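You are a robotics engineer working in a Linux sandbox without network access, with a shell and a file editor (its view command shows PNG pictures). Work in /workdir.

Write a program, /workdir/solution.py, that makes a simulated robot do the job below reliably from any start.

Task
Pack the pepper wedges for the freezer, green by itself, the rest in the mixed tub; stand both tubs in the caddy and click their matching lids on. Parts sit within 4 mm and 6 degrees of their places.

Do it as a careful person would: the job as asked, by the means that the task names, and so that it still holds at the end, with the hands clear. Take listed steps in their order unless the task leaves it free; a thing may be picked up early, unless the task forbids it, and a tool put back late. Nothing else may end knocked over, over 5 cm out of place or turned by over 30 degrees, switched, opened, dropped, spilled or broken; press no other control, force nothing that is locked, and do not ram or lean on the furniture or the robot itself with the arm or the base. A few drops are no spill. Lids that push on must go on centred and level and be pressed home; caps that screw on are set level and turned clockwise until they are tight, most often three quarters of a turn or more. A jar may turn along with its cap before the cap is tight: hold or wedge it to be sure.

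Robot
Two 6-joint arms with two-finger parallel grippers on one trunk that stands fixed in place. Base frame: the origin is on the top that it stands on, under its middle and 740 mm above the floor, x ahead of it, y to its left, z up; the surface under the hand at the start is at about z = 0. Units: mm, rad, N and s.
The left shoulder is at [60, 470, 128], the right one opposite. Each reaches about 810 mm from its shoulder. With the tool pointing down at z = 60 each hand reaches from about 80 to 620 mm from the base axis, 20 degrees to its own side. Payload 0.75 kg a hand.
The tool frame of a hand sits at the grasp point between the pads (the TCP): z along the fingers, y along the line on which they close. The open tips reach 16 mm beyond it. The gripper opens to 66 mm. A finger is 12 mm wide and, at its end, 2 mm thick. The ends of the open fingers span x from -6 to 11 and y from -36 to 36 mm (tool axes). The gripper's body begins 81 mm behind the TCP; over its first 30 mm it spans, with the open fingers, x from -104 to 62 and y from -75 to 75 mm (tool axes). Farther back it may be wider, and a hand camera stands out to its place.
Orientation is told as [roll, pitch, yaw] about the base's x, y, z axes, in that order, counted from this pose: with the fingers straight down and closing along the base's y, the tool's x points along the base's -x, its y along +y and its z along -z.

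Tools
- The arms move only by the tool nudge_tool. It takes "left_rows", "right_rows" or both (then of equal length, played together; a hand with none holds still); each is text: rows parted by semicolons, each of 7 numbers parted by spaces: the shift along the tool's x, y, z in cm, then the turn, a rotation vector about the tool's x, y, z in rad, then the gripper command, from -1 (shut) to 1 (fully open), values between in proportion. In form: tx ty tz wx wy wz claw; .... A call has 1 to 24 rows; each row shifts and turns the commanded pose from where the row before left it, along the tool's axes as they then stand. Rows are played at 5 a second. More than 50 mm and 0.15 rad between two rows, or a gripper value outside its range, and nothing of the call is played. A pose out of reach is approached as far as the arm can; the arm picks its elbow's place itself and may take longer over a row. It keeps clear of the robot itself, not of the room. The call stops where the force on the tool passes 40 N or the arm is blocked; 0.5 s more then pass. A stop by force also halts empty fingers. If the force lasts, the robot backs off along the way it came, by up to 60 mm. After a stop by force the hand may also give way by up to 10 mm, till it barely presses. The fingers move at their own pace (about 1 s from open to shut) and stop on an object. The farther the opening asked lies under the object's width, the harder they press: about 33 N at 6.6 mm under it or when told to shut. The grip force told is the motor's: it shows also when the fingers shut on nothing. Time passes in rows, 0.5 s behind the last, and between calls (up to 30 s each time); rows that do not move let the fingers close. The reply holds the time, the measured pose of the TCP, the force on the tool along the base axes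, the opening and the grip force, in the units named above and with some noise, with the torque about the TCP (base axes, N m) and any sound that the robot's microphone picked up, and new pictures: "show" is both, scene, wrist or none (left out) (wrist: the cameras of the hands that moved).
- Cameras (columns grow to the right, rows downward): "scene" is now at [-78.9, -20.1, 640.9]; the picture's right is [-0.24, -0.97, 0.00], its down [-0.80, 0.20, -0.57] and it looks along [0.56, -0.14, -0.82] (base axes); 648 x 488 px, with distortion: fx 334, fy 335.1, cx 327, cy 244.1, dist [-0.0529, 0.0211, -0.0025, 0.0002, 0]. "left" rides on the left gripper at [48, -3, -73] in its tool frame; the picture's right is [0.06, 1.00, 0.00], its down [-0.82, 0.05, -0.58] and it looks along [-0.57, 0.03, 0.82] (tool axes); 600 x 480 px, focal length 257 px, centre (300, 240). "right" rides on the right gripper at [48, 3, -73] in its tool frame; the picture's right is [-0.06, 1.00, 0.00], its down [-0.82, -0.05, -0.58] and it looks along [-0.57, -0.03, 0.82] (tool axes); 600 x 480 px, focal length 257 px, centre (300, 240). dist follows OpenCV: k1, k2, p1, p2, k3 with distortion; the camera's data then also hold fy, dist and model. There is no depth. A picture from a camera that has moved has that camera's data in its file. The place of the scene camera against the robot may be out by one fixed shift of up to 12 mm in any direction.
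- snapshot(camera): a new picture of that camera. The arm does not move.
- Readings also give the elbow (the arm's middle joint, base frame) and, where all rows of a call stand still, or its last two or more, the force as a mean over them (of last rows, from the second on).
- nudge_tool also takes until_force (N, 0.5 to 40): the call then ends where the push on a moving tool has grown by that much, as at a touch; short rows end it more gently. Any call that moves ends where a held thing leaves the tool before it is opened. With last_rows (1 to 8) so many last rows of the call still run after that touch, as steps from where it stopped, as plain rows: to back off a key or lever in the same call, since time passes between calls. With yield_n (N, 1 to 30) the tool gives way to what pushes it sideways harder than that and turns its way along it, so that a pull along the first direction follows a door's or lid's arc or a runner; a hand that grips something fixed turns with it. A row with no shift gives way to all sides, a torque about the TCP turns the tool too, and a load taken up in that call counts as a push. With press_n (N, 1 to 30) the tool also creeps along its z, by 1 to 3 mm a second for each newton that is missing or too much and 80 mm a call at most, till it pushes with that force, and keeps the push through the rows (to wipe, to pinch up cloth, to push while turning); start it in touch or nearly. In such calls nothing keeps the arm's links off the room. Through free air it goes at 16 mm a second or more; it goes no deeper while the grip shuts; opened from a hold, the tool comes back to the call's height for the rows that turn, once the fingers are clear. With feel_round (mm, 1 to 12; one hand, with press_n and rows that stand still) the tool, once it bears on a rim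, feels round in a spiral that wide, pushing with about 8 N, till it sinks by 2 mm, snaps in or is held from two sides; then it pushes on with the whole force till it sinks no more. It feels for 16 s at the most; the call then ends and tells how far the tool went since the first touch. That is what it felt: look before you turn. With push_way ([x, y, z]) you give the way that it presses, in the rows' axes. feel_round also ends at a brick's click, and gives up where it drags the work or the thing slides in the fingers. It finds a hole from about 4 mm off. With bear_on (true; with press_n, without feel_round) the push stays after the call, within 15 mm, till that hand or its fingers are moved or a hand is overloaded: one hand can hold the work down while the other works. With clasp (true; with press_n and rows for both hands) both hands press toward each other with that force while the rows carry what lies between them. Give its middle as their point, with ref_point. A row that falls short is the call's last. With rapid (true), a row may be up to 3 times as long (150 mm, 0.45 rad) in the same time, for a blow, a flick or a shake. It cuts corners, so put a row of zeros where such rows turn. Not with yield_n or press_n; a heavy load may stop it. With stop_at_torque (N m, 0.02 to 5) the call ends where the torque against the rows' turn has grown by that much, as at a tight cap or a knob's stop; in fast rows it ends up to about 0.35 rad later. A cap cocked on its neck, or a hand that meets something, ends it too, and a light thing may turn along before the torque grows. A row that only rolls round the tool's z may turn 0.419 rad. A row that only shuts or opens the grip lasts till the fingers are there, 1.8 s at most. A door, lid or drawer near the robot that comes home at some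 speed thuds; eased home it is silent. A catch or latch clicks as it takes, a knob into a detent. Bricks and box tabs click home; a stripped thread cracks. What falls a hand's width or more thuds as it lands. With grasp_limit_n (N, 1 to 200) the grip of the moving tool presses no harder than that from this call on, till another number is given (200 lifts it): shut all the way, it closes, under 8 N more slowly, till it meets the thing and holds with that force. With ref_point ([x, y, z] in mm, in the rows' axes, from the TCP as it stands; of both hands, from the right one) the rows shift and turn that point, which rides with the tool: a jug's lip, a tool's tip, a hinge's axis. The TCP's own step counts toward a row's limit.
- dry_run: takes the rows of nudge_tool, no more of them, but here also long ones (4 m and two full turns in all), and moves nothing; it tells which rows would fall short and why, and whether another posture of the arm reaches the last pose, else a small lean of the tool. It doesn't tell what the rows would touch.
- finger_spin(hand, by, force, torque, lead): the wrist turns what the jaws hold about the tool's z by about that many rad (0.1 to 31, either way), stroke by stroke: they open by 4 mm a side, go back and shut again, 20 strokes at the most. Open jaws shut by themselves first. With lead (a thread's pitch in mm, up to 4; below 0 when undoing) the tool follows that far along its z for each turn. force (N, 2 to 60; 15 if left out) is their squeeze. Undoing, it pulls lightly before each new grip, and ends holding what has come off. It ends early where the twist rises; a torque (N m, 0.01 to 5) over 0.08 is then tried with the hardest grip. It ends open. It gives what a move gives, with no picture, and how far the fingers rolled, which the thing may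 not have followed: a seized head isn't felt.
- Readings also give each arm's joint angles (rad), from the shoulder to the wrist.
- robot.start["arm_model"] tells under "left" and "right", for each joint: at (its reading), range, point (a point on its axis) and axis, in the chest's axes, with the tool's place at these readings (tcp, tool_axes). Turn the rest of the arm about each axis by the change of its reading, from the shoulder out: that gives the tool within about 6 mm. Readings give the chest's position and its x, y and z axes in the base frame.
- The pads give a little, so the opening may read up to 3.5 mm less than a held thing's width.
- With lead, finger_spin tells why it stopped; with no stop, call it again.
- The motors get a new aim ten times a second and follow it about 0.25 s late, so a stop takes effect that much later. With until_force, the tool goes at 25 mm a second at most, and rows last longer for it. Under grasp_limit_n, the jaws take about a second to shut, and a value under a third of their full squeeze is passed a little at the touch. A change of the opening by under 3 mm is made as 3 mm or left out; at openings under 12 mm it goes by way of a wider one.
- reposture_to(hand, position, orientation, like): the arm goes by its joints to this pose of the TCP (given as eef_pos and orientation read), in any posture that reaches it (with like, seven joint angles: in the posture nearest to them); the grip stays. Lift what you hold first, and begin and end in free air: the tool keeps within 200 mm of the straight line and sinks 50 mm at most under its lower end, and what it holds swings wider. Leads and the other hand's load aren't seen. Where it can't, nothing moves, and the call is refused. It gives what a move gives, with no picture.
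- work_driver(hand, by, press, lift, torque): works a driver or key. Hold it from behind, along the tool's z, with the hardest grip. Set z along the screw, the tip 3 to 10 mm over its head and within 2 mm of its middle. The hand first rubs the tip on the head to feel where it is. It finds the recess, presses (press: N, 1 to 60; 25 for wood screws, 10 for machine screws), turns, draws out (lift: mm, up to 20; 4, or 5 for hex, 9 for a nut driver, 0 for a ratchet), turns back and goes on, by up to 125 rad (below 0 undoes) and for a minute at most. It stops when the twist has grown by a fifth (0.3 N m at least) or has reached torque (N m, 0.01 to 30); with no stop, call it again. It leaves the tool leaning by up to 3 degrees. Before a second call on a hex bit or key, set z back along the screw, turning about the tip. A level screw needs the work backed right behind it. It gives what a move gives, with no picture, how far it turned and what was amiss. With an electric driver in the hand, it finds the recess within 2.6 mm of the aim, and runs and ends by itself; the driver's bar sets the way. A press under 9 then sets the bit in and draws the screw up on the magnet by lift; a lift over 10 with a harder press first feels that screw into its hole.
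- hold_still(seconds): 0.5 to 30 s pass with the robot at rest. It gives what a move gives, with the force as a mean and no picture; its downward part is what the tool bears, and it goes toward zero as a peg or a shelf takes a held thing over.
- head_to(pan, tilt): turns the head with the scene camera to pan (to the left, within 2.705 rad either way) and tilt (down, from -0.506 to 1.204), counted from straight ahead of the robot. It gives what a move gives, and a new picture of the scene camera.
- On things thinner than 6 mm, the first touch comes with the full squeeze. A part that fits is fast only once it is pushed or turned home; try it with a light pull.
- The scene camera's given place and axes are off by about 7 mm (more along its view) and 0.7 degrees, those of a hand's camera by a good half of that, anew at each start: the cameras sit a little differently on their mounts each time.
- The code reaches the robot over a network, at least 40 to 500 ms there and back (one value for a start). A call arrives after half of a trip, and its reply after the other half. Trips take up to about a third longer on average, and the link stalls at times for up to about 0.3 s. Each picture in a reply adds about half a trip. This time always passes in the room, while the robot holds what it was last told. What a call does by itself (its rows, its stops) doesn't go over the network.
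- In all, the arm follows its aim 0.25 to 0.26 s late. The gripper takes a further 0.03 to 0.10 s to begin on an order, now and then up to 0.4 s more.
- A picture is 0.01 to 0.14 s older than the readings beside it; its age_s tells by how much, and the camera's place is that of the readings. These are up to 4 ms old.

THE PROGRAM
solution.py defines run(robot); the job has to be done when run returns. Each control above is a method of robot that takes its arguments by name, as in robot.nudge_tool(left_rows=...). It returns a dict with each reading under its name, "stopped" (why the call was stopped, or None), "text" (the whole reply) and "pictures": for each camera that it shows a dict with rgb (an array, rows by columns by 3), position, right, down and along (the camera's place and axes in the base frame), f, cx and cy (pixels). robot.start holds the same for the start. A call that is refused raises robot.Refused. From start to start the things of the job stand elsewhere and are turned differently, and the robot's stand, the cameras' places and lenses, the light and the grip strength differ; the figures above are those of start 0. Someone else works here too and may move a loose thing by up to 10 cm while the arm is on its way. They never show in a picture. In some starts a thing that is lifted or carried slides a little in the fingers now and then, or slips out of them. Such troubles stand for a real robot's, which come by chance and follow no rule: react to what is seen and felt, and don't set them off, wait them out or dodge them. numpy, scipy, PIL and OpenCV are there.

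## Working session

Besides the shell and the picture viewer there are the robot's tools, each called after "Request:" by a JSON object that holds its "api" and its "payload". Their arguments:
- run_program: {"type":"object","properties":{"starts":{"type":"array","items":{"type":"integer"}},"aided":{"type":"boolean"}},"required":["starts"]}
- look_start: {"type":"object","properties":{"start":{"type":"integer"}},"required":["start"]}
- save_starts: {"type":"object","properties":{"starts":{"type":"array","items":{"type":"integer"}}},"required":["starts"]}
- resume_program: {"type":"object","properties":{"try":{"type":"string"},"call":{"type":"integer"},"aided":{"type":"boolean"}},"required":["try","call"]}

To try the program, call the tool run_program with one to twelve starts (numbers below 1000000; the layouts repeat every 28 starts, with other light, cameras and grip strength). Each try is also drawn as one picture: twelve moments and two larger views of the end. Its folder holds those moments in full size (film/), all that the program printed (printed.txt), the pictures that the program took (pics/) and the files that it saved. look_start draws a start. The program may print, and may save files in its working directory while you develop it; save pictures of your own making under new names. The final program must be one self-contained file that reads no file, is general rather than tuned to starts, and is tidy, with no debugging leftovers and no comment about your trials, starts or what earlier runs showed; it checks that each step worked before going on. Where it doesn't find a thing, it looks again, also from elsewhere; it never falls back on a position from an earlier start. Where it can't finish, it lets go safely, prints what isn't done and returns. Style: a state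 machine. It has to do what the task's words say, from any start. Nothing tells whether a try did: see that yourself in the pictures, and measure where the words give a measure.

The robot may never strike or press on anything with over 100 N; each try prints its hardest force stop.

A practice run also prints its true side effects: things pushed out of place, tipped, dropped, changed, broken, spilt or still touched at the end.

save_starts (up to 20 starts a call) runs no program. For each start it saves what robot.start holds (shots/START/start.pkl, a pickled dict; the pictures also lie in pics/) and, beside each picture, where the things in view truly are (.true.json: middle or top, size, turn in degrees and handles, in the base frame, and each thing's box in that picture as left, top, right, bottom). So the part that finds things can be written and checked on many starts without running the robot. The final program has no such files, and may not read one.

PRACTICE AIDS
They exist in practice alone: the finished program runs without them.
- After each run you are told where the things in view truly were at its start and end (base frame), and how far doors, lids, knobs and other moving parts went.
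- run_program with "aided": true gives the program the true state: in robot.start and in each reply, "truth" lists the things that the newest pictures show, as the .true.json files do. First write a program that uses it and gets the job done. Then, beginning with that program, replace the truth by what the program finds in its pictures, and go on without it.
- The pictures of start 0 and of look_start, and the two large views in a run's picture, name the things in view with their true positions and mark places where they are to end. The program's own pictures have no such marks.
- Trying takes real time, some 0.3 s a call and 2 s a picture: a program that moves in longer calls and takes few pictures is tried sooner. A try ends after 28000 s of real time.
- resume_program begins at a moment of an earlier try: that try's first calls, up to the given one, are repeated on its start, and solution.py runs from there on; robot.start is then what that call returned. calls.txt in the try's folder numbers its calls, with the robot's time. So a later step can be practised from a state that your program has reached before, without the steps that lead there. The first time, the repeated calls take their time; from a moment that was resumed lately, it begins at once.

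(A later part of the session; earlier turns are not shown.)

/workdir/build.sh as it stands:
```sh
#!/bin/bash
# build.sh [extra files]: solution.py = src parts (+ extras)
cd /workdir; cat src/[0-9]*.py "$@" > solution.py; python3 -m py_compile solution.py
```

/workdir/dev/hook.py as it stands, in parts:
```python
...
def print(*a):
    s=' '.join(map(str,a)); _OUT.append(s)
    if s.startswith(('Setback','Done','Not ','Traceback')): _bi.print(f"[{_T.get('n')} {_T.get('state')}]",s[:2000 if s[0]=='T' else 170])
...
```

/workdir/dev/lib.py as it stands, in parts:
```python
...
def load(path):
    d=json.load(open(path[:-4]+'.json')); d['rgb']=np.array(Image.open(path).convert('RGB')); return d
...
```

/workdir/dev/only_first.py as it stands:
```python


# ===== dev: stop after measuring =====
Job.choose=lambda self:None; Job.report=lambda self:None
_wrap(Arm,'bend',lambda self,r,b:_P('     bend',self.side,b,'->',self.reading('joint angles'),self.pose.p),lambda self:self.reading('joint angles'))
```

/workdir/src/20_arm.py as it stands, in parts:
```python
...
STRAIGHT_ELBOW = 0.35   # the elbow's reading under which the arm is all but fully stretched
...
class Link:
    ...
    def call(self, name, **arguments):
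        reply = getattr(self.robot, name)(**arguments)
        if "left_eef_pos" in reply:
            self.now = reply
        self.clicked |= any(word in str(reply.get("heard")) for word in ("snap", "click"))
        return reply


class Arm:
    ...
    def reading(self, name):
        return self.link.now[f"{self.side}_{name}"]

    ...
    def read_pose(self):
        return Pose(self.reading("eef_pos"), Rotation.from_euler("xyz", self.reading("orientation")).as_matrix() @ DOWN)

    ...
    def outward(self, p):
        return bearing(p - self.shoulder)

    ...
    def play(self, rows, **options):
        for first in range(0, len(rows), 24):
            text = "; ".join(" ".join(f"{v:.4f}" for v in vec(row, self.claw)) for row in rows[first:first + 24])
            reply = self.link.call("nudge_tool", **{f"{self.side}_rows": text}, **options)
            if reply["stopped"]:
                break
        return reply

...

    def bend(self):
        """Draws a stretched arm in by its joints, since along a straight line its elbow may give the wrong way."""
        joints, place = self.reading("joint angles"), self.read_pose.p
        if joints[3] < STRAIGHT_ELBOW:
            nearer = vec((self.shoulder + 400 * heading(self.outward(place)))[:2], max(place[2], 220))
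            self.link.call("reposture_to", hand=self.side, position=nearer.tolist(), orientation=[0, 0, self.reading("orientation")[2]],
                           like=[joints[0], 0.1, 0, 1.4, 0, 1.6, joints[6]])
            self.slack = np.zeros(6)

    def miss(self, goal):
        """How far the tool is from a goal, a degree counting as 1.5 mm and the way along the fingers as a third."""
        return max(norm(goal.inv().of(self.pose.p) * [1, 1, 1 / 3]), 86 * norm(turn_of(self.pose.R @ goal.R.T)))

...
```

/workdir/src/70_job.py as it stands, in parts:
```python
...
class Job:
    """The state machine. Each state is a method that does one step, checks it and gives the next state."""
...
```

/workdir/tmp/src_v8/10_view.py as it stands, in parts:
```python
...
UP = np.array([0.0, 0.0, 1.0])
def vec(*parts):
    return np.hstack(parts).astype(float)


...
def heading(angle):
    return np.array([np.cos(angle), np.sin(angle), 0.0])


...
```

```bash
cd /workdir && ls runs | tail -8; head -12 runs/039_start4009/calls.txt | cut -c1-400; python3 - <<'E'
import pickle,glob,numpy as np
for d in sorted(glob.glob('runs/03[4-9]*4009*')):
    try: L=pickle.load(open(d+'/log.pkl','rb'))
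    except Exception as e: print(d,e); continue
    if isinstance(L,dict): print(L.keys()); L=L.get('log',L)
    print(d)
    for e in L[:6]:
        r=e['reply']
        print(e['n'],e['name'],str(e['args'])[:200],'\n    ',r.get('left_joint angles'),r.get('left_eef_pos'),r.get('stopped'),r.get('text','')[:300].replace('\n',' | ') if e['name']=='reposture_to' else '')
E
```

```text
038_start5035
038_start5036
038_start5037
039_start2004
039_start2009
039_start4009
039_start5029
039_start5035
1 2.4 s reposture_to
2 6.6 s nudge_tool
3 8.9 s reposture_to
4 11.5 s nudge_tool
5 13.6 s nudge_tool
6 14.9 s head_to
7 19.0 s nudge_tool
8 19.2 s snapshot
9 22.8 s nudge_tool
10 25.7 s nudge_tool
11 25.9 s snapshot
12 28.4 s nudge_tool
runs/034_start4009
1 reposture_to {'hand': 'left', 'position': [231.76540790149204, 108.65680677909785, 220.0], 'orientation': [0, 0, -0.002], 'like': [1.127, 0.1, 0, 1.4, 0, 1.6, 1.124]} 
     [1.127, 0.176, 0.0, 1.421, 0.002, 1.585, 1.122] [232.5, 105.8, 205.6] None t: 2.4 | left_eef_pos: [232.5, 105.8, 205.6] | left_orientation: [0.035, 0.018, -0.005] | left_force: [7.5, -17.0, 6.0] | left_torque: [0.24, 0.26, 0.01] | left_gripper_width: 66.0 | left_gripper_force: 0.0 | left_joint angles: [1.127, 0.176, 0.0, 1.421, 0.002, 1.585, 1.122] | left_elbow: [108.1, 370.0, 413.0] | righ
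2 nudge_tool {'left_rows': '-0.1704 1.5756 -0.6039 0.0142 -0.0084 0.0008 1.0000; -0.3496 2.9987 -0.2525 -0.0003 -0.0030 -0.0004 1.0000; -0.4802 4.2689 -0.3824 -0.0001 -0.0033 -0.0006 1.0000; -0.3450 4.4106 -0.4104 
     [-0.106, -0.459, 0.0, 1.92, 0.019, 1.689, -0.101] [276.2, 489.4, 256.9] None 
3 nudge_tool {'right_rows': '0.8618 -1.4618 -0.3862 -0.0008 -0.0034 -0.0008 1.0000; 1.1624 -2.7128 -0.2772 0.0012 -0.0007 0.0004 1.0000; 1.6593 -3.8593 -0.4176 0.0013 -0.0008 0.0005 1.0000; 1.6533 -3.8360 -0.4444  
     [-0.108, -0.459, 0.0, 1.916, 0.021, 1.689, -0.101] [276.6, 489.5, 257.4] None 
4 head_to {'pan': -0.2, 'tilt': 0.95} 
     [-0.108, -0.459, 0.0, 1.916, 0.021, 1.689, -0.101] [276.8, 489.5, 257.9] None 
5 nudge_tool {'left_rows': '-0.0345 -1.2509 0.9238 -0.0004 0.0054 0.0259 1.0000; -0.4703 -2.9598 0.8531 -0.0024 -0.0018 0.0683 1.0000; -0.9915 -4.1600 1.2816 -0.0032 0.0006 0.0975 1.0000; -1.7344 -4.1271 0.7542 -0 
     [0.969, 0.471, 0.0, 1.204, -0.01, 1.463, -0.002] [338.4, 68.4, 137.6] None 
6 snapshot {'camera': 'left'} 
     None None None 
runs/039_start4009
1 reposture_to {'hand': 'left', 'position': [231.76540790149204, 108.65680677909785, 220.0], 'orientation': [0, 0, -0.002], 'like': [1.127, 0.1, 0, 1.4, 0, 1.6, 1.124]} 
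     [1.127, 0.969, 0.0, 0.017, 0.0, 2.218, 1.124] [282.8, 1.5, 214.7] None t: 2.4 | left_eef_pos: [282.8, 1.5, 214.7] | left_orientation: [0.056, 0.026, -0.002] | left_force: [-9.2, 17.8, -17.2] | left_torque: [0.26, 0.24, -0.03] | left_gripper_width: 66.0 | left_gripper_force: 0.0 | left_joint angles: [1.127, 0.969, 0.0, 0.017, 0.0, 2.218, 1.124] | left_elbow: [181.1, 216.0, 249.0] | right
2 nudge_tool {'left_rows': '-0.2193 1.2899 0.9263 0.0155 -0.0086 0.0002 1.0000; 0.0303 3.1374 -0.1813 -0.0292 0.0132 -0.0020 1.0000; 0.0720 4.4632 -0.1271 0.0045 -0.0018 -0.0008 1.0000; 0.0674 4.4510 -0.1571 0.004 
     [0.794, 0.855, 0.0, 0.019, 0.007, 2.218, 0.805] [413.3, 108.7, 272.8] stopped in row 15 (left hand): the arm was blocked; the commanded pose is now the measured one 
3 reposture_to {'hand': 'left', 'position': [339.6983141949375, 183.94746366484173, 272.8], 'orientation': [0, 0, 0.008], 'like': [0.794, 0.1, 0, 1.4, 0, 1.6, 0.805]} 
     [0.796, 0.175, 0.0, 1.234, 0.005, 1.749, 0.799] [341.8, 181.2, 262.3] None t: 8.9 | left_eef_pos: [341.8, 181.2, 262.3] | left_orientation: [0.007, 0.012, 0.005] | left_force: [1.9, -1.8, -1.5] | left_torque: [-0.29, -0.2, -0.02] | left_gripper_width: 66.0 | left_gripper_force: 0.0 | left_joint angles: [0.796, 0.175, 0.0, 1.234, 0.005, 1.749, 0.799] | left_elbow: [137.1, 391.0, 412.9] | rig
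4 nudge_tool {'left_rows': '0.3663 1.6275 -0.4461 0.0102 -0.0118 0.0012 1.0000; 0.6073 3.0710 0.1288 -0.0025 -0.0015 0.0004 1.0000; 0.8770 4.3764 0.1661 -0.0033 -0.0017 0.0007 1.0000; 0.8862 4.3652 0.1468 -0.0031  
     [-0.094, -0.452, 0.0, 1.894, -0.005, 1.705, -0.091] [277.8, 491.9, 262.9] None 
5 nudge_tool {'right_rows': '0.8615 -1.4616 -0.3847 -0.0009 -0.0035 -0.0008 1.0000; 1.1628 -2.7129 -0.2738 0.0012 -0.0007 0.0004 1.0000; 1.6593 -3.8592 -0.4126 0.0013 -0.0008 0.0005 1.0000; 1.6532 -3.8360 -0.4394  
     [-0.096, -0.452, 0.0, 1.895, -0.005, 1.707, -0.093] [277.4, 491.9, 262.6] None 
6 head_to {'pan': -0.2, 'tilt': 0.95} 
     [-0.096, -0.454, 0.0, 1.897, -0.005, 1.707, -0.093] [277.0, 491.8, 262.3] None 
```

```bash
cd /workdir && python3 - <<'E'
import re
p='src/20_arm.py'; s=open(p).read()
old=s[s.index("    def bend(self):"):s.index("    def miss(self, goal):")]
new='''    def bend(self):
        """Draws a stretched arm in by its joints, since along a straight line its elbow may give the wrong way."""
        for reach in (400, 360, 440, 320):
            joints, place = self.reading("joint angles"), self.read_pose.p
            if joints[3] > STRAIGHT_ELBOW:
                return
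            nearer = vec((self.shoulder + reach * heading(self.outward(place)))[:2], max(place[2], 220))
            self.link.call("reposture_to", hand=self.side, position=nearer.tolist(), orientation=[0, 0, self.reading("orientation")[2]],
                           like=[joints[0], 0.1, 0, 1.4, 0, 1.6, joints[6]])
            self.slack = np.zeros(6)

'''
open(p,'w').write(s.replace(old,new))
E
ls shots | tr '\n' ' ' | cut -c1-600; echo; python3 - <<'E'
import pickle,glob
for d in sorted(glob.glob('/workdir/shots/*/start.pkl')):
    s=pickle.load(open(d,'rb'))
    if min(s['left_joint angles'][3],s['right_joint angles'][3])<0.45: print(d,s['left_joint angles'],s['right_joint angles'],s['left_eef_pos'])
E
./build.sh dev/hook.py dev/only_first.py
```

```text
0 1 10 1008 1009 1010 1011 1012 1013 1014 1015 1016 1017 1018 1019 1020 1021 1022 1023 1024 1025 1026 1027 1028 1029 1030 1031 1032 1033 1034 1035 1036 1037 1038 1039 1040 1041 1042 1043 1044 1045 1046 1047 11 12 13 14 15 16 17 18 19 2 20 21 22 23 24 25 26 27 3 4 4009 5 6 7 8 9 

/workdir/shots/1010/start.pkl [0.984, 0.785, 0.0, 0.396, 0.0, 1.967, 0.983] [0.641, -0.119, 0.0, 1.339, 0.0, 1.932, 0.639] [353.7, 28.1, 212.2]
/workdir/shots/1011/start.pkl [1.124, 0.843, 0.0, 0.297, 0.002, 2.014, 1.122] [0.538, -0.241, 0.0, 1.578, 0.002, 1.813, 0.534] [290.2, -11.4, 209.0]
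/workdir/shots/1015/start.pkl [0.983, 0.771, 0.0, 0.436, 0.0, 1.951, 0.981] [0.649, -0.07, 0.0, 1.278, -0.002, 1.944, 0.648] [353.4, 29.7, 208.8]
/workdir/shots/1025/start.pkl [1.127, 0.883, 0.0, 0.22, 0.002, 2.053, 1.124] [0.635, -0.157, 0.0, 1.398, 0.0, 1.909, 0.635] [289.6, -13.1, 207.8]
/workdir/shots/1031/start.pkl [0.988, 0.857, 0.0, 0.265, 0.0, 2.033, 0.986] [0.86, 0.042, 0.0, 1.236, 0.0, 1.874, 0.859] [354.1, 25.0, 209.8]
/workdir/shots/1039/start.pkl [0.986, 0.834, 0.0, 0.314, 0.0, 2.007, 0.986] [0.152, -0.185, 0.0, 1.412, 0.002, 1.923, 0.148] [353.9, 25.2, 208.6]
/workdir/shots/3/start.pkl [1.122, 0.791, 0.0, 0.398, 0.002, 1.967, 1.121] [0.274, 0.007, 0.0, 1.499, 0.002, 1.646, 0.271] [290.3, -8.3, 208.8]
/workdir/shots/4009/start.pkl [1.127, 0.955, 0.0, 0.162, 0.0, 2.082, 1.124] [0.449, -0.134, 0.0, 1.689, 0.0, 1.597, 0.447] [290.8, -15.5, 184.7]
/workdir/shots/8/start.pkl [0.984, 0.799, 0.0, 0.379, 0.0, 1.977, 0.983] [0.869, 0.08, 0.0, 1.347, -0.002, 1.726, 0.867] [353.6, 27.7, 209.6]
```

```bash
cd /workdir && python3 - <<'E'
import pickle
L=pickle.load(open('runs/039_start4009/log.pkl','rb'))
print(L[0]['reply']['text'])
print({k:v for k,v in L[0]['reply'].items() if k not in('text','truth')})
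E
```

```text
t: 2.4
left_eef_pos: [282.8, 1.5, 214.7]
left_orientation: [0.056, 0.026, -0.002]
left_force: [-9.2, 17.8, -17.2]
left_torque: [0.26, 0.24, -0.03]
left_gripper_width: 66.0
left_gripper_force: 0.0
left_joint angles: [1.127, 0.969, 0.0, 0.017, 0.0, 2.218, 1.124]
left_elbow: [181.1, 216.0, 249.0]
right_eef_pos: [345.4, -332.5, 238.7]
right_orientation: [-0.005, 0.007, 0.002]
right_force: [-2.4, -0.5, -2.7]
right_torque: [0.13, -0.29, 0.01]
right_gripper_width: 66.0
right_gripper_force: 0.0
right_joint angles: [0.449, -0.134, 0.0, 1.689, 0.0, 1.597, 0.447]
right_elbow: [77.0, -461.9, 433.1]
chest position: [-0.0, -0.1, 128.0]
chest axes: [[1.0, 0.0, 0.0], [0.0, 1.0, 0.0], [0.0, 0.0, 1.0]]
head pan, tilt: [-0.288, 0.826]
{'stopped': None, 't': 2.4, 'left_eef_pos': [282.8, 1.5, 214.7], 'left_orientation': [0.056, 0.026, -0.002], 'left_force': [-9.2, 17.8, -17.2], 'left_torque': [0.26, 0.24, -0.03], 'left_gripper_width': 66.0, 'left_gripper_force': 0.0, 'left_joint angles': [1.127, 0.969, 0.0, 0.017, 0.0, 2.218, 1.124], 'left_elbow': [181.1, 216.0, 249.0], 'right_eef_pos': [345.4, -332.5, 238.7], 'right_orientation': [-0.005, 0.007, 0.002], 'right_force': [-2.4, -0.5, -2.7], 'right_torque': [0.13, -0.29, 0.01], 'right_gripper_width': 66.0, 'right_gripper_force': 0.0, 'right_joint angles': [0.449, -0.134, 0.0, 1.689, 0.0, 1.597, 0.447], 'right_elbow': [77.0, -461.9, 433.1], 'chest position': [-0.0, -0.1, 128.0], 'chest axes': [[1.0, 0.0, 0.0], [0.0, 1.0, 0.0], [0.0, 0.0, 1.0]], 'head pan, tilt': [-0.288, 0.826]}
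```

Request:
{"api": "run_program", "payload": {"starts": [4009,1025,1031,1011], "aided": true}}

```text
start 4009: the program ran to its end; ended at 39 s after 20 calls; force stops 0; side effects: none; picture: runs/040_start4009/film.png
truly, at the start (base frame, mm): freezer caddy middle [287.0, -168.0, 11.0], turned 36.0 degrees; green pepper tub middle [308.0, -357.0, 27.0], turned -90.0 degrees; mixed pepper tub middle [463.0, -383.0, 27.0], turned -85.0 degrees; green pepper wedge middle [246.0, 48.0, 18.0], turned -56.0 degrees; green pepper wedge middle [297.0, 64.0, 18.0], turned -127.0 degrees; green pepper wedge middle [479.0, -72.0, 8.0], turned -49.0 degrees; red pepper wedge middle [275.0, 153.0, 18.0], turned -154.0 degrees; orange pepper wedge middle [363.0, 33.0, 18.0], turned 95.0 degrees; yellow pepper wedge middle [465.0, 83.0, 18.0], turned 45.0 degrees; tub lid middle [461.0, -542.0, 13.0], turned 139.0 degrees; tub lid middle [259.0, -497.0, 13.0], turned -22.0 degrees; small white chopping board middle [353.0, 67.0, 5.0], turned -98.0 degrees; rice ball middle [303.0, 279.0, 23.0], turned -90.0 degrees; rice ball middle [373.0, 289.0, 23.0], turned -20.0 degrees; oblong plate middle [373.0, 284.0, 6.0], turned -90.0 degrees; leaflet middle [633.0, -169.0, 133.0], turned -89.0 degrees
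truly, at the end (base frame, mm): freezer caddy middle [287.0, -168.0, 11.0], turned 36.0 degrees; green pepper tub middle [308.0, -357.0, 27.0], turned -90.0 degrees; mixed pepper tub middle [463.0, -383.0, 27.0], turned -85.0 degrees; green pepper wedge middle [246.0, 48.0, 18.0], turned -56.0 degrees; green pepper wedge middle [297.0, 64.0, 18.0], turned -127.0 degrees; green pepper wedge middle [479.0, -72.0, 8.0], turned -49.0 degrees; red pepper wedge middle [275.0, 153.0, 18.0], turned -154.0 degrees; orange pepper wedge middle [363.0, 33.0, 18.0], turned 95.0 degrees; yellow pepper wedge middle [465.0, 83.0, 18.0], turned 45.0 degrees; tub lid middle [461.0, -542.0, 13.0], turned 139.0 degrees; tub lid middle [259.0, -497.0, 13.0], turned -22.0 degrees; pepper roaster middle [358.0, 509.0, 16.0], turned -90.0 degrees; rice ball middle [303.0, 279.0, 23.0], turned -90.0 degrees; rice ball middle [373.0, 289.0, 23.0], turned -20.0 degrees; cored green pepper middle [378.0, 726.0, 38.0], turned -78.0 degrees; oblong plate middle [373.0, 284.0, 6.0], turned -90.0 degrees
[5 survey] Setback: the left hand stopped in row 15 (left hand): the arm was blocked; the commanded pose is now the measured one
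yaw errors L -4.6 R 1.5
calls 20 t 39.3 cpu 3 MB 138

start 1025: the program ran to its end; ended at 30 s after 15 calls; force stops 0; side effects: none; picture: runs/040_start1025/film.png
truly, at the start (base frame, mm): freezer caddy middle [376.0, -156.0, 11.0], turned -89.0 degrees; green pepper tub middle [244.0, -322.0, 27.0], turned 95.0 degrees; mixed pepper tub middle [444.0, -379.0, 27.0], turned -99.0 degrees; green pepper wedge middle [253.0, -75.0, 8.0], turned 31.0 degrees; green pepper wedge middle [231.0, 97.0, 18.0], turned -47.0 degrees; green pepper wedge middle [500.0, -62.0, 8.0], turned 166.0 degrees; red pepper wedge middle [156.0, 104.0, 18.0], turned 33.0 degrees; orange pepper wedge middle [216.0, 17.0, 18.0], turned -73.0 degrees; yellow pepper wedge middle [335.0, 41.0, 18.0], turned -109.0 degrees; tub lid middle [599.0, -528.0, 13.0], turned 9.0 degrees; tub lid middle [249.0, -483.0, 13.0], turned -160.0 degrees; small white chopping board middle [262.0, 84.0, 5.0], turned -93.0 degrees; rice ball middle [303.0, 279.0, 23.0], turned -90.0 degrees; rice ball middle [373.0, 289.0, 23.0], turned -20.0 degrees; oblong plate middle [373.0, 284.0, 6.0], turned -90.0 degrees; rice ball middle [443.0, 279.0, 23.0], turned 50.0 degrees
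truly, at the end (base frame, mm): freezer caddy middle [376.0, -156.0, 11.0], turned -89.0 degrees; green pepper tub middle [244.0, -322.0, 27.0], turned 95.0 degrees; mixed pepper tub middle [444.0, -379.0, 27.0], turned -99.0 degrees; green pepper wedge middle [253.0, -75.0, 8.0], turned 31.0 degrees; green pepper wedge middle [231.0, 97.0, 18.0], turned -47.0 degrees; green pepper wedge middle [500.0, -62.0, 8.0], turned 166.0 degrees; red pepper wedge middle [156.0, 104.0, 18.0], turned 33.0 degrees; orange pepper wedge middle [216.0, 17.0, 18.0], turned -73.0 degrees; yellow pepper wedge middle [335.0, 41.0, 18.0], turned -109.0 degrees; tub lid middle [599.0, -528.0, 13.0], turned 9.0 degrees; tub lid middle [249.0, -483.0, 13.0], turned -160.0 degrees; pepper roaster middle [358.0, 509.0, 16.0], turned -90.0 degrees; rice ball middle [303.0, 279.0, 23.0], turned -90.0 degrees; rice ball middle [373.0, 289.0, 23.0], turned -20.0 degrees; oblong plate middle [373.0, 284.0, 6.0], turned -90.0 degrees; rice ball middle [443.0, 279.0, 23.0], turned 50.0 degrees
yaw errors L 3.0 R 2.2
calls 15 t 29.9 cpu 4 MB 137

start 1031: the program ran to its end; ended at 30 s after 15 calls; force stops 0; side effects: none; picture: runs/040_start1031/film.png
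truly, at the start (base frame, mm): freezer caddy middle [278.0, -132.0, 11.0], turned 146.0 degrees; green pepper tub middle [231.0, -315.0, 27.0], turned -98.0 degrees; mixed pepper tub middle [395.0, -352.0, 27.0], turned 0.0 degrees; green pepper wedge middle [178.0, 110.0, 8.0], turned -10.0 degrees; green pepper wedge middle [268.0, 199.0, 8.0], turned 6.0 degrees; green pepper wedge middle [367.0, 19.0, 12.0], turned -73.0 degrees; red pepper wedge middle [217.0, 174.0, 18.0], turned 161.0 degrees; orange pepper wedge middle [334.0, 121.0, 18.0], turned 140.0 degrees; yellow pepper wedge middle [388.0, 207.0, 8.0], turned 20.0 degrees; tub lid middle [460.0, -471.0, 13.0], turned -178.0 degrees; tub lid middle [223.0, -454.0, 13.0], turned -103.0 degrees; small white chopping board middle [323.0, 104.0, 5.0], turned -90.0 degrees; leaflet middle [576.0, -151.0, 133.0], turned -89.0 degrees; rice ball middle [393.0, 329.0, 23.0], turned 50.0 degrees; rice ball middle [323.0, 339.0, 23.0], turned -20.0 degrees; rice ball middle [253.0, 329.0, 23.0], turned -90.0 degrees
truly, at the end (base frame, mm): freezer caddy middle [278.0, -132.0, 11.0], turned 146.0 degrees; green pepper tub middle [231.0, -315.0, 27.0], turned -98.0 degrees; mixed pepper tub middle [395.0, -352.0, 27.0], turned 0.0 degrees; green pepper wedge middle [178.0, 110.0, 8.0], turned -10.0 degrees; green pepper wedge middle [268.0, 199.0, 8.0], turned 6.0 degrees; green pepper wedge middle [367.0, 19.0, 12.0], turned -73.0 degrees; red pepper wedge middle [217.0, 174.0, 18.0], turned 161.0 degrees; orange pepper wedge middle [334.0, 121.0, 18.0], turned 140.0 degrees; yellow pepper wedge middle [388.0, 207.0, 8.0], turned 20.0 degrees; tub lid middle [460.0, -471.0, 13.0], turned -178.0 degrees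; tub lid middle [223.0, -454.0, 13.0], turned -103.0 degrees; pepper roaster middle [308.0, 559.0, 16.0], turned -90.0 degrees; rice ball middle [323.0, 339.0, 23.0], turned -20.0 degrees; rice ball middle [253.0, 329.0, 23.0], turned -90.0 degrees; oblong plate middle [323.0, 334.0, 6.0], turned -90.0 degrees; rice ball middle [393.0, 329.0, 23.0], turned 50.0 degrees
yaw errors L -2.8 R -5.8
calls 15 t 30.1 cpu 3 MB 137

start 1011: the program ran to its end; ended at 28 s after 15 calls; force stops 0; side effects: none; picture: runs/040_start1011/film.png
truly, at the start (base frame, mm): freezer caddy middle [308.0, -172.0, 11.0], turned -84.0 degrees; green pepper tub middle [238.0, -369.0, 27.0], turned -1.0 degrees; mixed pepper tub middle [396.0, -365.0, 27.0], turned -91.0 degrees; green pepper wedge middle [189.0, -81.0, 8.0], turned 141.0 degrees; green pepper wedge middle [286.0, 115.0, 23.0], turned 104.0 degrees; green pepper wedge middle [378.0, -13.0, 13.0], turned -110.0 degrees; red pepper wedge middle [213.0, 109.0, 18.0], turned -126.0 degrees; orange pepper wedge middle [294.0, 40.0, 18.0], turned 20.0 degrees; yellow pepper wedge middle [327.0, 83.0, 18.0], turned -178.0 degrees; tub lid middle [499.0, -520.0, 13.0], turned -28.0 degrees; tub lid middle [279.0, -507.0, 13.0], turned 161.0 degrees; small white chopping board middle [280.0, 76.0, 5.0], turned -96.0 degrees; leaflet middle [570.0, -132.0, 133.0], turned -90.0 degrees; rice ball middle [253.0, 279.0, 23.0], turned -90.0 degrees; rice ball middle [323.0, 289.0, 23.0], turned -20.0 degrees; rice ball middle [393.0, 279.0, 23.0], turned 50.0 degrees
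truly, at the end (base frame, mm): freezer caddy middle [308.0, -172.0, 11.0], turned -84.0 degrees; green pepper tub middle [238.0, -369.0, 27.0], turned -1.0 degrees; mixed pepper tub middle [396.0, -365.0, 27.0], turned -91.0 degrees; green pepper wedge middle [189.0, -81.0, 8.0], turned 141.0 degrees; green pepper wedge middle [286.0, 115.0, 23.0], turned 104.0 degrees; green pepper wedge middle [378.0, -13.0, 13.0], turned -110.0 degrees; red pepper wedge middle [213.0, 109.0, 18.0], turned -126.0 degrees; orange pepper wedge middle [294.0, 40.0, 18.0], turned 20.0 degrees; yellow pepper wedge middle [327.0, 83.0, 18.0], turned -178.0 degrees; tub lid middle [499.0, -520.0, 13.0], turned -28.0 degrees; tub lid middle [279.0, -507.0, 13.0], turned 161.0 degrees; pepper roaster middle [308.0, 509.0, 16.0], turned -90.0 degrees; rice ball middle [323.0, 289.0, 23.0], turned -20.0 degrees; rice ball middle [253.0, 279.0, 23.0], turned -90.0 degrees; cored yellow pepper middle [240.0, 726.0, 38.0], turned -84.0 degrees; cored green pepper middle [328.0, 726.0, 38.0], turned -78.0 degrees
yaw errors L 1.8 R -1.9
calls 15 t 28.0 cpu 4 MB 137
```

```bash
cd /workdir && python3 - <<'E'
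import pickle
for s in (4009,1025,1031,1011):
  L=pickle.load(open(f'runs/040_start{s}/log.pkl','rb'))
  print(s)
  for e in L[:7]:
    r=e['reply']
    print('  ',e['n'],r.get('t'),e['name'],str(e['args'])[:150] if e['name']=='reposture_to' else '','\n       ',r.get('left_joint angles'),r.get('left_eef_pos'),r.get('left_force'),r.get('stopped'))
E
```

```text
4009
   1 2.4 reposture_to {'hand': 'left', 'position': [231.76540790149204, 108.65680677909785, 220.0], 'orientation': [0, 0, -0.002], 'like': [1.127, 0.1, 0, 1.4, 0, 1.6, 1.12 
        [1.127, 0.969, 0.0, 0.017, 0.0, 2.218, 1.124] [282.8, 1.5, 214.7] [-9.2, 17.8, -17.2] None
   2 3.5 reposture_to {'hand': 'left', 'position': [214.6359801762484, 144.80353180181896, 220.0], 'orientation': [0, 0, -0.002], 'like': [1.127, 0.1, 0, 1.4, 0, 1.6, 1.124 
        [1.127, 0.969, 0.0, 0.019, 0.0, 2.218, 1.124] [282.7, 1.6, 214.8] [-8.8, 17.6, -16.2] None
   3 4.8 reposture_to {'hand': 'left', 'position': [248.9632487985572, 72.54261601991766, 220.0], 'orientation': [0, 0, -0.002], 'like': [1.127, 0.1, 0, 1.4, 0, 1.6, 1.124] 
        [1.127, 0.967, 0.0, 0.019, 0.0, 2.217, 1.124] [282.7, 1.6, 215.0] [-7.0, 15.2, -15.1] None
   4 6.2 reposture_to {'hand': 'left', 'position': [197.4278173080416, 180.91281165084922, 220.0], 'orientation': [0, 0, -0.002], 'like': [1.127, 0.1, 0, 1.4, 0, 1.6, 1.124 
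        [1.127, 0.967, 0.0, 0.021, 0.0, 2.217, 1.124] [282.8, 1.9, 215.3] [-6.1, 13.6, -14.3] None
   5 10.4 nudge_tool  
        [0.906, 0.848, 0.0, 0.021, 0.014, 2.218, 0.915] [370.1, 71.9, 275.9] [-4.2, 4.5, -3.9] stopped in row 15 (left hand): the arm was blocked; the commanded pose is now the measured one
   6 12.6 reposture_to {'hand': 'left', 'position': [305.84509608569283, 154.3684029599944, 275.9], 'orientation': [0, 0, 0.003], 'like': [0.906, 0.1, 0, 1.4, 0, 1.6, 0.915] 
        [0.906, 0.185, 0.0, 1.213, 0.003, 1.773, 0.909] [308.2, 152.3, 263.6] [2.5, -3.0, -0.6] None
   7 15.5 nudge_tool  
        [-0.101, -0.459, 0.0, 1.902, 0.005, 1.693, -0.101] [278.3, 490.8, 261.7] [11.0, 0.0, 6.4] None
1025
   1 2.4 reposture_to {'hand': 'left', 'position': [231.62249416140884, 108.78395592090237, 220.0], 'orientation': [0, 0, -0.002], 'like': [1.127, 0.1, 0, 1.4, 0, 1.6, 1.12 
        [1.129, 0.176, 0.0, 1.421, 0.0, 1.583, 1.126] [232.6, 105.1, 205.4] [7.5, -17.4, 5.8] None
   2 5.5 nudge_tool  
        [-0.126, -0.452, 0.0, 1.908, 0.021, 1.689, -0.12] [278.8, 493.3, 258.5] [-9.0, -2.0, -8.5] None
   3 7.8 nudge_tool  
        [-0.126, -0.45, 0.0, 1.906, 0.021, 1.691, -0.12] [279.0, 493.4, 259.1] [-7.3, -2.2, -6.5] None
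   4 9.1 head_to  
        [-0.126, -0.45, 0.0, 1.904, 0.021, 1.691, -0.12] [279.2, 493.5, 259.3] [-7.1, -2.3, -8.0] None
   5 13.4 nudge_tool  
        [1.075, 0.339, 0.0, 1.421, -0.005, 1.386, -0.003] [274.7, 74.7, 134.9] [-8.0, 16.7, -4.3] None
   6 None snapshot  
        None None None None
   7 17.1 nudge_tool  
        [-0.054, -0.461, 0.0, 1.923, -0.042, 1.672, -0.065] [278.6, 490.0, 256.0] [-8.5, -2.1, -9.4] None
1031
   1 2.3 reposture_to {'hand': 'left', 'position': [280.4367916710487, 136.3205210107012, 220.0], 'orientation': [0, 0, -0.002], 'like': [0.988, 0.1, 0, 1.4, 0, 1.6, 0.986] 
        [0.986, 0.18, 0.0, 1.419, -0.002, 1.587, 0.984] [283.1, 133.6, 204.7] [11.3, -15.5, 5.5] None
   2 5.4 nudge_tool  
        [-0.129, -0.459, 0.0, 1.918, 0.028, 1.684, -0.127] [277.0, 492.9, 257.1] [-5.8, -3.0, -9.9] None
   3 8.2 nudge_tool  
        [-0.131, -0.459, 0.0, 1.916, 0.028, 1.684, -0.127] [277.5, 492.8, 257.9] [-4.5, -1.6, -6.2] None
   4 9.5 head_to  
        [-0.131, -0.459, 0.0, 1.915, 0.03, 1.684, -0.127] [277.6, 492.9, 258.2] [-3.7, -1.5, -5.6] None
   5 13.8 nudge_tool  
        [0.955, 0.351, 0.0, 1.405, -0.012, 1.391, 0.005] [323.3, 101.8, 134.4] [-9.4, 15.6, -5.2] None
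   6 None snapshot  
        None None None None
   7 17.6 nudge_tool  
        [-0.119, -0.459, 0.0, 1.911, 0.033, 1.689, -0.119] [278.1, 489.3, 259.3] [0.8, -1.3, -8.2] None
1011
   1 2.2 reposture_to {'hand': 'left', 'position': [232.5609788009154, 109.13616335898934, 220.0], 'orientation': [0, 0, -0.002], 'like': [1.124, 0.1, 0, 1.4, 0, 1.6, 1.122 
        [1.124, 0.178, 0.0, 1.421, 0.002, 1.583, 1.119] [234.0, 106.3, 204.9] [8.0, -16.4, 5.8] None
   2 5.3 nudge_tool  
        [-0.124, -0.459, 0.0, 1.916, 0.023, 1.684, -0.124] [277.5, 492.5, 257.8] [-8.3, -2.7, -9.4] None
   3 7.3 nudge_tool  
        [-0.124, -0.459, 0.0, 1.915, 0.024, 1.684, -0.124] [277.8, 492.5, 258.3] [-6.6, -2.2, -6.5] None
   4 8.7 head_to  
        [-0.124, -0.457, 0.0, 1.913, 0.024, 1.684, -0.124] [278.2, 492.6, 258.5] [-5.9, -2.0, -6.2] None
   5 12.9 nudge_tool  
        [1.033, 0.34, 0.0, 1.415, -0.012, 1.389, 0.007] [292.6, 83.8, 136.6] [-7.6, 14.2, -4.9] None
   6 None snapshot  
        None None None None
   7 16.4 nudge_tool  
        [-0.105, -0.457, 0.0, 1.908, 0.017, 1.677, -0.106] [280.5, 489.6, 259.6] [-4.5, -2.4, -8.9] None
```

```bash
cd /workdir && cat > dev/try_bend.py <<'E'


def run(robot):
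    job=Job(robot); arm=job.left
    def show(tag):
        print(tag,job.link.now['t'],arm.reading('joint angles'),arm.reading('eef_pos'),arm.reading('force'),job.link.now.get('stopped'))
    def rep():
        joints, place = arm.reading("joint angles"), arm.read_pose.p
        nearer = vec((arm.shoulder + 400 * heading(arm.outward(place)))[:2], max(place[2], 220))
        arm.link.call("reposture_to", hand=arm.side, position=nearer.tolist(), orientation=[0, 0, arm.reading("orientation")[2]],
                           like=[joints[0], 0.1, 0, 1.4, 0, 1.6, joints[6]])
        show('reposture')
        return arm.reading('joint angles')[3]>0.35
    show('start')
    arm.link.call('hold_still',seconds=1); show('held')
    if rep(): return
    arm.play([np.zeros(6)]*2); show('zero rows')
    if rep(): return
    inward=arm.read_pose.R.T@(-heading(arm.outward(arm.read_pose.p)))
    arm.play([vec(inward*1.0,0,0,0)]*2); show('inward')
    if rep(): return
    up=arm.read_pose.R.T@UP
    arm.play([vec(up*2.0,0,0,0)]*2); show('up')
    if rep(): return
    arm.play([vec(inward*3.0,0,0,0)]*4); show('inward more')
    if rep(): return
E
./build.sh dev/try_bend.py
```

```text
(no output)
```

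Request:
{"api": "run_program", "payload": {"starts": [4009], "aided": true}}

```text
start 4009: the program ran to its end; ended at 15 s after 10 calls; force stops 0; side effects: none; picture: runs/041_start4009/film.png
truly, at the start (base frame, mm): freezer caddy middle [287.0, -168.0, 11.0], turned 36.0 degrees; green pepper tub middle [308.0, -357.0, 27.0], turned -90.0 degrees; mixed pepper tub middle [463.0, -383.0, 27.0], turned -85.0 degrees; green pepper wedge middle [246.0, 48.0, 18.0], turned -56.0 degrees; green pepper wedge middle [297.0, 64.0, 18.0], turned -127.0 degrees; green pepper wedge middle [479.0, -72.0, 8.0], turned -49.0 degrees; red pepper wedge middle [275.0, 153.0, 18.0], turned -154.0 degrees; orange pepper wedge middle [363.0, 33.0, 18.0], turned 95.0 degrees; yellow pepper wedge middle [465.0, 83.0, 18.0], turned 45.0 degrees; tub lid middle [461.0, -542.0, 13.0], turned 139.0 degrees; tub lid middle [259.0, -497.0, 13.0], turned -22.0 degrees; small white chopping board middle [353.0, 67.0, 5.0], turned -98.0 degrees; rice ball middle [303.0, 279.0, 23.0], turned -90.0 degrees; rice ball middle [373.0, 289.0, 23.0], turned -20.0 degrees; oblong plate middle [373.0, 284.0, 6.0], turned -90.0 degrees; leaflet middle [633.0, -169.0, 133.0], turned -89.0 degrees
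truly, at the end (base frame, mm): freezer caddy middle [287.0, -168.0, 11.0], turned 36.0 degrees; green pepper tub middle [308.0, -357.0, 27.0], turned -90.0 degrees; mixed pepper tub middle [463.0, -383.0, 27.0], turned -85.0 degrees; green pepper wedge middle [246.0, 48.0, 18.0], turned -56.0 degrees; green pepper wedge middle [297.0, 64.0, 18.0], turned -127.0 degrees; green pepper wedge middle [479.0, -72.0, 8.0], turned -49.0 degrees; red pepper wedge middle [275.0, 153.0, 18.0], turned -154.0 degrees; orange pepper wedge middle [363.0, 33.0, 18.0], turned 95.0 degrees; yellow pepper wedge middle [465.0, 83.0, 18.0], turned 45.0 degrees; tub lid middle [461.0, -542.0, 13.0], turned 139.0 degrees; tub lid middle [259.0, -497.0, 13.0], turned -22.0 degrees; small white chopping board middle [353.0, 67.0, 5.0], turned -98.0 degrees; rice ball middle [303.0, 279.0, 23.0], turned -90.0 degrees; rice ball middle [373.0, 289.0, 23.0], turned -20.0 degrees; oblong plate middle [373.0, 284.0, 6.0], turned -90.0 degrees; rice ball middle [443.0, 279.0, 23.0], turned 50.0 degrees
start 0.0 [1.127, 0.955, 0.0, 0.162, 0.0, 2.082, 1.124] [290.8, -15.5, 184.7] [-1.3, 3.3, -3.9] None
held 1.8 [1.127, 0.934, 0.0, 0.19, 0.0, 2.07, 1.124] [290.4, -14.8, 189.0] [-0.3, -0.8, 2.5] None
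reposture 4.0 [1.127, 0.972, 0.0, 0.017, 0.0, 2.218, 1.124] [283.1, 1.3, 213.4] [-8.0, 18.4, -17.1] None
zero rows 5.1 [1.127, 0.97, 0.0, 0.017, 0.0, 2.218, 1.124] [283.0, 1.3, 213.5] [-7.5, 17.3, -15.9] None
reposture 6.2 [1.127, 0.97, 0.0, 0.019, 0.0, 2.218, 1.124] [283.0, 1.3, 213.7] [-8.1, 16.2, -15.5] None
inward 7.2 [1.127, 0.97, 0.0, 0.019, 0.0, 2.217, 1.124] [282.9, 1.4, 213.8] [-7.1, 15.0, -14.6] None
reposture 8.2 [1.127, 0.969, 0.0, 0.021, 0.0, 2.217, 1.124] [282.8, 1.5, 213.9] [-6.5, 13.9, -13.9] None
up 9.2 [1.127, 0.96, 0.0, 0.023, -0.002, 2.217, 1.124] [282.6, 2.1, 218.4] [-5.9, 11.6, -14.2] None
reposture 10.3 [1.127, 0.96, 0.0, 0.023, -0.002, 2.217, 1.124] [282.6, 2.2, 218.7] [-5.2, 11.3, -13.3] None
inward more 12.3 [1.127, 0.962, 0.0, 0.024, -0.002, 2.215, 1.124] [282.6, 2.0, 216.7] [-6.9, 13.3, -9.3] stopped in row 4 (left hand): the arm was blocked; the commanded pose is now the measured one
reposture 14.8 [1.127, 0.157, 0.0, 1.433, 0.0, 1.569, 1.122] [232.3, 106.8, 209.9] [1.9, -3.5, -1.3] None
```

```bash
cd /workdir && python3 - <<'E'
p='src/20_arm.py'; s=open(p).read()
old=s[s.index("    def bend(self):"):s.index("    def miss(self, goal):")]
new='''    def bend(self):
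        """Draws a stretched arm in by its joints, since along a straight line its elbow may give the wrong way.
        If the elbow stays straight, rows toward the shoulder either bend it or set its command back to where it is."""
        for again in range(3):
            joints, pose = self.reading("joint angles"), self.read_pose
            if joints[3] > STRAIGHT_ELBOW:
                return
            outward = heading(self.outward(pose.p))
            if again:
                self.play([vec(-3 * outward @ pose.R, 0, 0, 0)] * 7)
            self.link.call("reposture_to", hand=self.side, position=vec((self.shoulder + 400 * outward)[:2], max(pose.p[2], 220)).tolist(),
                           orientation=[0, 0, self.reading("orientation")[2]], like=[joints[0], 0.1, 0, 1.4, 0, 1.6, joints[6]])
            self.slack = np.zeros(6)

'''
open(p,'w').write(s.replace(old,new))
E
awk 'length>140' src/*.py | head; awk '{ if (length>m) m=length } END {print m}' src/*.py; ./build.sh dev/hook.py dev/only_first.py
```

```text
                    total += table.crowding(grasp.of(hand_points(width + spare)), 9, [wedge]) + 2 * table.crowding(grasp.of(tips), 5, [wedge])
142
```

Request:
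{"api": "run_program", "payload": {"starts": [4009,1025], "aided": true}}

```text
start 4009: the program ran to its end; ended at 34 s after 17 calls; force stops 0; side effects: none; picture: runs/042_start4009/film.png
truly, at the start (base frame, mm): freezer caddy middle [287.0, -168.0, 11.0], turned 36.0 degrees; green pepper tub middle [308.0, -357.0, 27.0], turned -90.0 degrees; mixed pepper tub middle [463.0, -383.0, 27.0], turned -85.0 degrees; green pepper wedge middle [246.0, 48.0, 18.0], turned -56.0 degrees; green pepper wedge middle [297.0, 64.0, 18.0], turned -127.0 degrees; green pepper wedge middle [479.0, -72.0, 8.0], turned -49.0 degrees; red pepper wedge middle [275.0, 153.0, 18.0], turned -154.0 degrees; orange pepper wedge middle [363.0, 33.0, 18.0], turned 95.0 degrees; yellow pepper wedge middle [465.0, 83.0, 18.0], turned 45.0 degrees; tub lid middle [461.0, -542.0, 13.0], turned 139.0 degrees; tub lid middle [259.0, -497.0, 13.0], turned -22.0 degrees; small white chopping board middle [353.0, 67.0, 5.0], turned -98.0 degrees; rice ball middle [303.0, 279.0, 23.0], turned -90.0 degrees; rice ball middle [373.0, 289.0, 23.0], turned -20.0 degrees; oblong plate middle [373.0, 284.0, 6.0], turned -90.0 degrees; leaflet middle [633.0, -169.0, 133.0], turned -89.0 degrees
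truly, at the end (base frame, mm): freezer caddy middle [287.0, -168.0, 11.0], turned 36.0 degrees; green pepper tub middle [308.0, -357.0, 27.0], turned -90.0 degrees; mixed pepper tub middle [463.0, -383.0, 27.0], turned -85.0 degrees; green pepper wedge middle [246.0, 48.0, 18.0], turned -56.0 degrees; green pepper wedge middle [297.0, 64.0, 18.0], turned -127.0 degrees; green pepper wedge middle [479.0, -72.0, 8.0], turned -49.0 degrees; red pepper wedge middle [275.0, 153.0, 18.0], turned -154.0 degrees; orange pepper wedge middle [363.0, 33.0, 18.0], turned 95.0 degrees; yellow pepper wedge middle [465.0, 83.0, 18.0], turned 45.0 degrees; tub lid middle [461.0, -542.0, 13.0], turned 139.0 degrees; tub lid middle [259.0, -497.0, 13.0], turned -22.0 degrees; pepper roaster middle [358.0, 509.0, 16.0], turned -90.0 degrees; rice ball middle [303.0, 279.0, 23.0], turned -90.0 degrees; rice ball middle [373.0, 289.0, 23.0], turned -20.0 degrees; cored green pepper middle [378.0, 726.0, 38.0], turned -78.0 degrees; oblong plate middle [373.0, 284.0, 6.0], turned -90.0 degrees
yaw errors L -4.6 R 1.5
calls 17 t 34.3 cpu 3 MB 138

start 1025: the program ran to its end; ended at 30 s after 15 calls; force stops 0; side effects: none; picture: runs/042_start1025/film.png
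truly, at the start (base frame, mm): freezer caddy middle [376.0, -156.0, 11.0], turned -89.0 degrees; green pepper tub middle [244.0, -322.0, 27.0], turned 95.0 degrees; mixed pepper tub middle [444.0, -379.0, 27.0], turned -99.0 degrees; green pepper wedge middle [253.0, -75.0, 8.0], turned 31.0 degrees; green pepper wedge middle [231.0, 97.0, 18.0], turned -47.0 degrees; green pepper wedge middle [500.0, -62.0, 8.0], turned 166.0 degrees; red pepper wedge middle [156.0, 104.0, 18.0], turned 33.0 degrees; orange pepper wedge middle [216.0, 17.0, 18.0], turned -73.0 degrees; yellow pepper wedge middle [335.0, 41.0, 18.0], turned -109.0 degrees; tub lid middle [599.0, -528.0, 13.0], turned 9.0 degrees; tub lid middle [249.0, -483.0, 13.0], turned -160.0 degrees; small white chopping board middle [262.0, 84.0, 5.0], turned -93.0 degrees; rice ball middle [303.0, 279.0, 23.0], turned -90.0 degrees; rice ball middle [373.0, 289.0, 23.0], turned -20.0 degrees; oblong plate middle [373.0, 284.0, 6.0], turned -90.0 degrees; rice ball middle [443.0, 279.0, 23.0], turned 50.0 degrees
truly, at the end (base frame, mm): freezer caddy middle [376.0, -156.0, 11.0], turned -89.0 degrees; green pepper tub middle [244.0, -322.0, 27.0], turned 95.0 degrees; mixed pepper tub middle [444.0, -379.0, 27.0], turned -99.0 degrees; green pepper wedge middle [253.0, -75.0, 8.0], turned 31.0 degrees; green pepper wedge middle [231.0, 97.0, 18.0], turned -47.0 degrees; green pepper wedge middle [500.0, -62.0, 8.0], turned 166.0 degrees; red pepper wedge middle [156.0, 104.0, 18.0], turned 33.0 degrees; orange pepper wedge middle [216.0, 17.0, 18.0], turned -73.0 degrees; yellow pepper wedge middle [335.0, 41.0, 18.0], turned -109.0 degrees; tub lid middle [599.0, -528.0, 13.0], turned 9.0 degrees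; tub lid middle [249.0, -483.0, 13.0], turned -160.0 degrees; pepper roaster middle [358.0, 509.0, 16.0], turned -90.0 degrees; rice ball middle [303.0, 279.0, 23.0], turned -90.0 degrees; rice ball middle [373.0, 289.0, 23.0], turned -20.0 degrees; oblong plate middle [373.0, 284.0, 6.0], turned -90.0 degrees; rice ball middle [443.0, 279.0, 23.0], turned 50.0 degrees
yaw errors L 3.0 R 2.2
calls 15 t 30.0 cpu 4 MB 137
```

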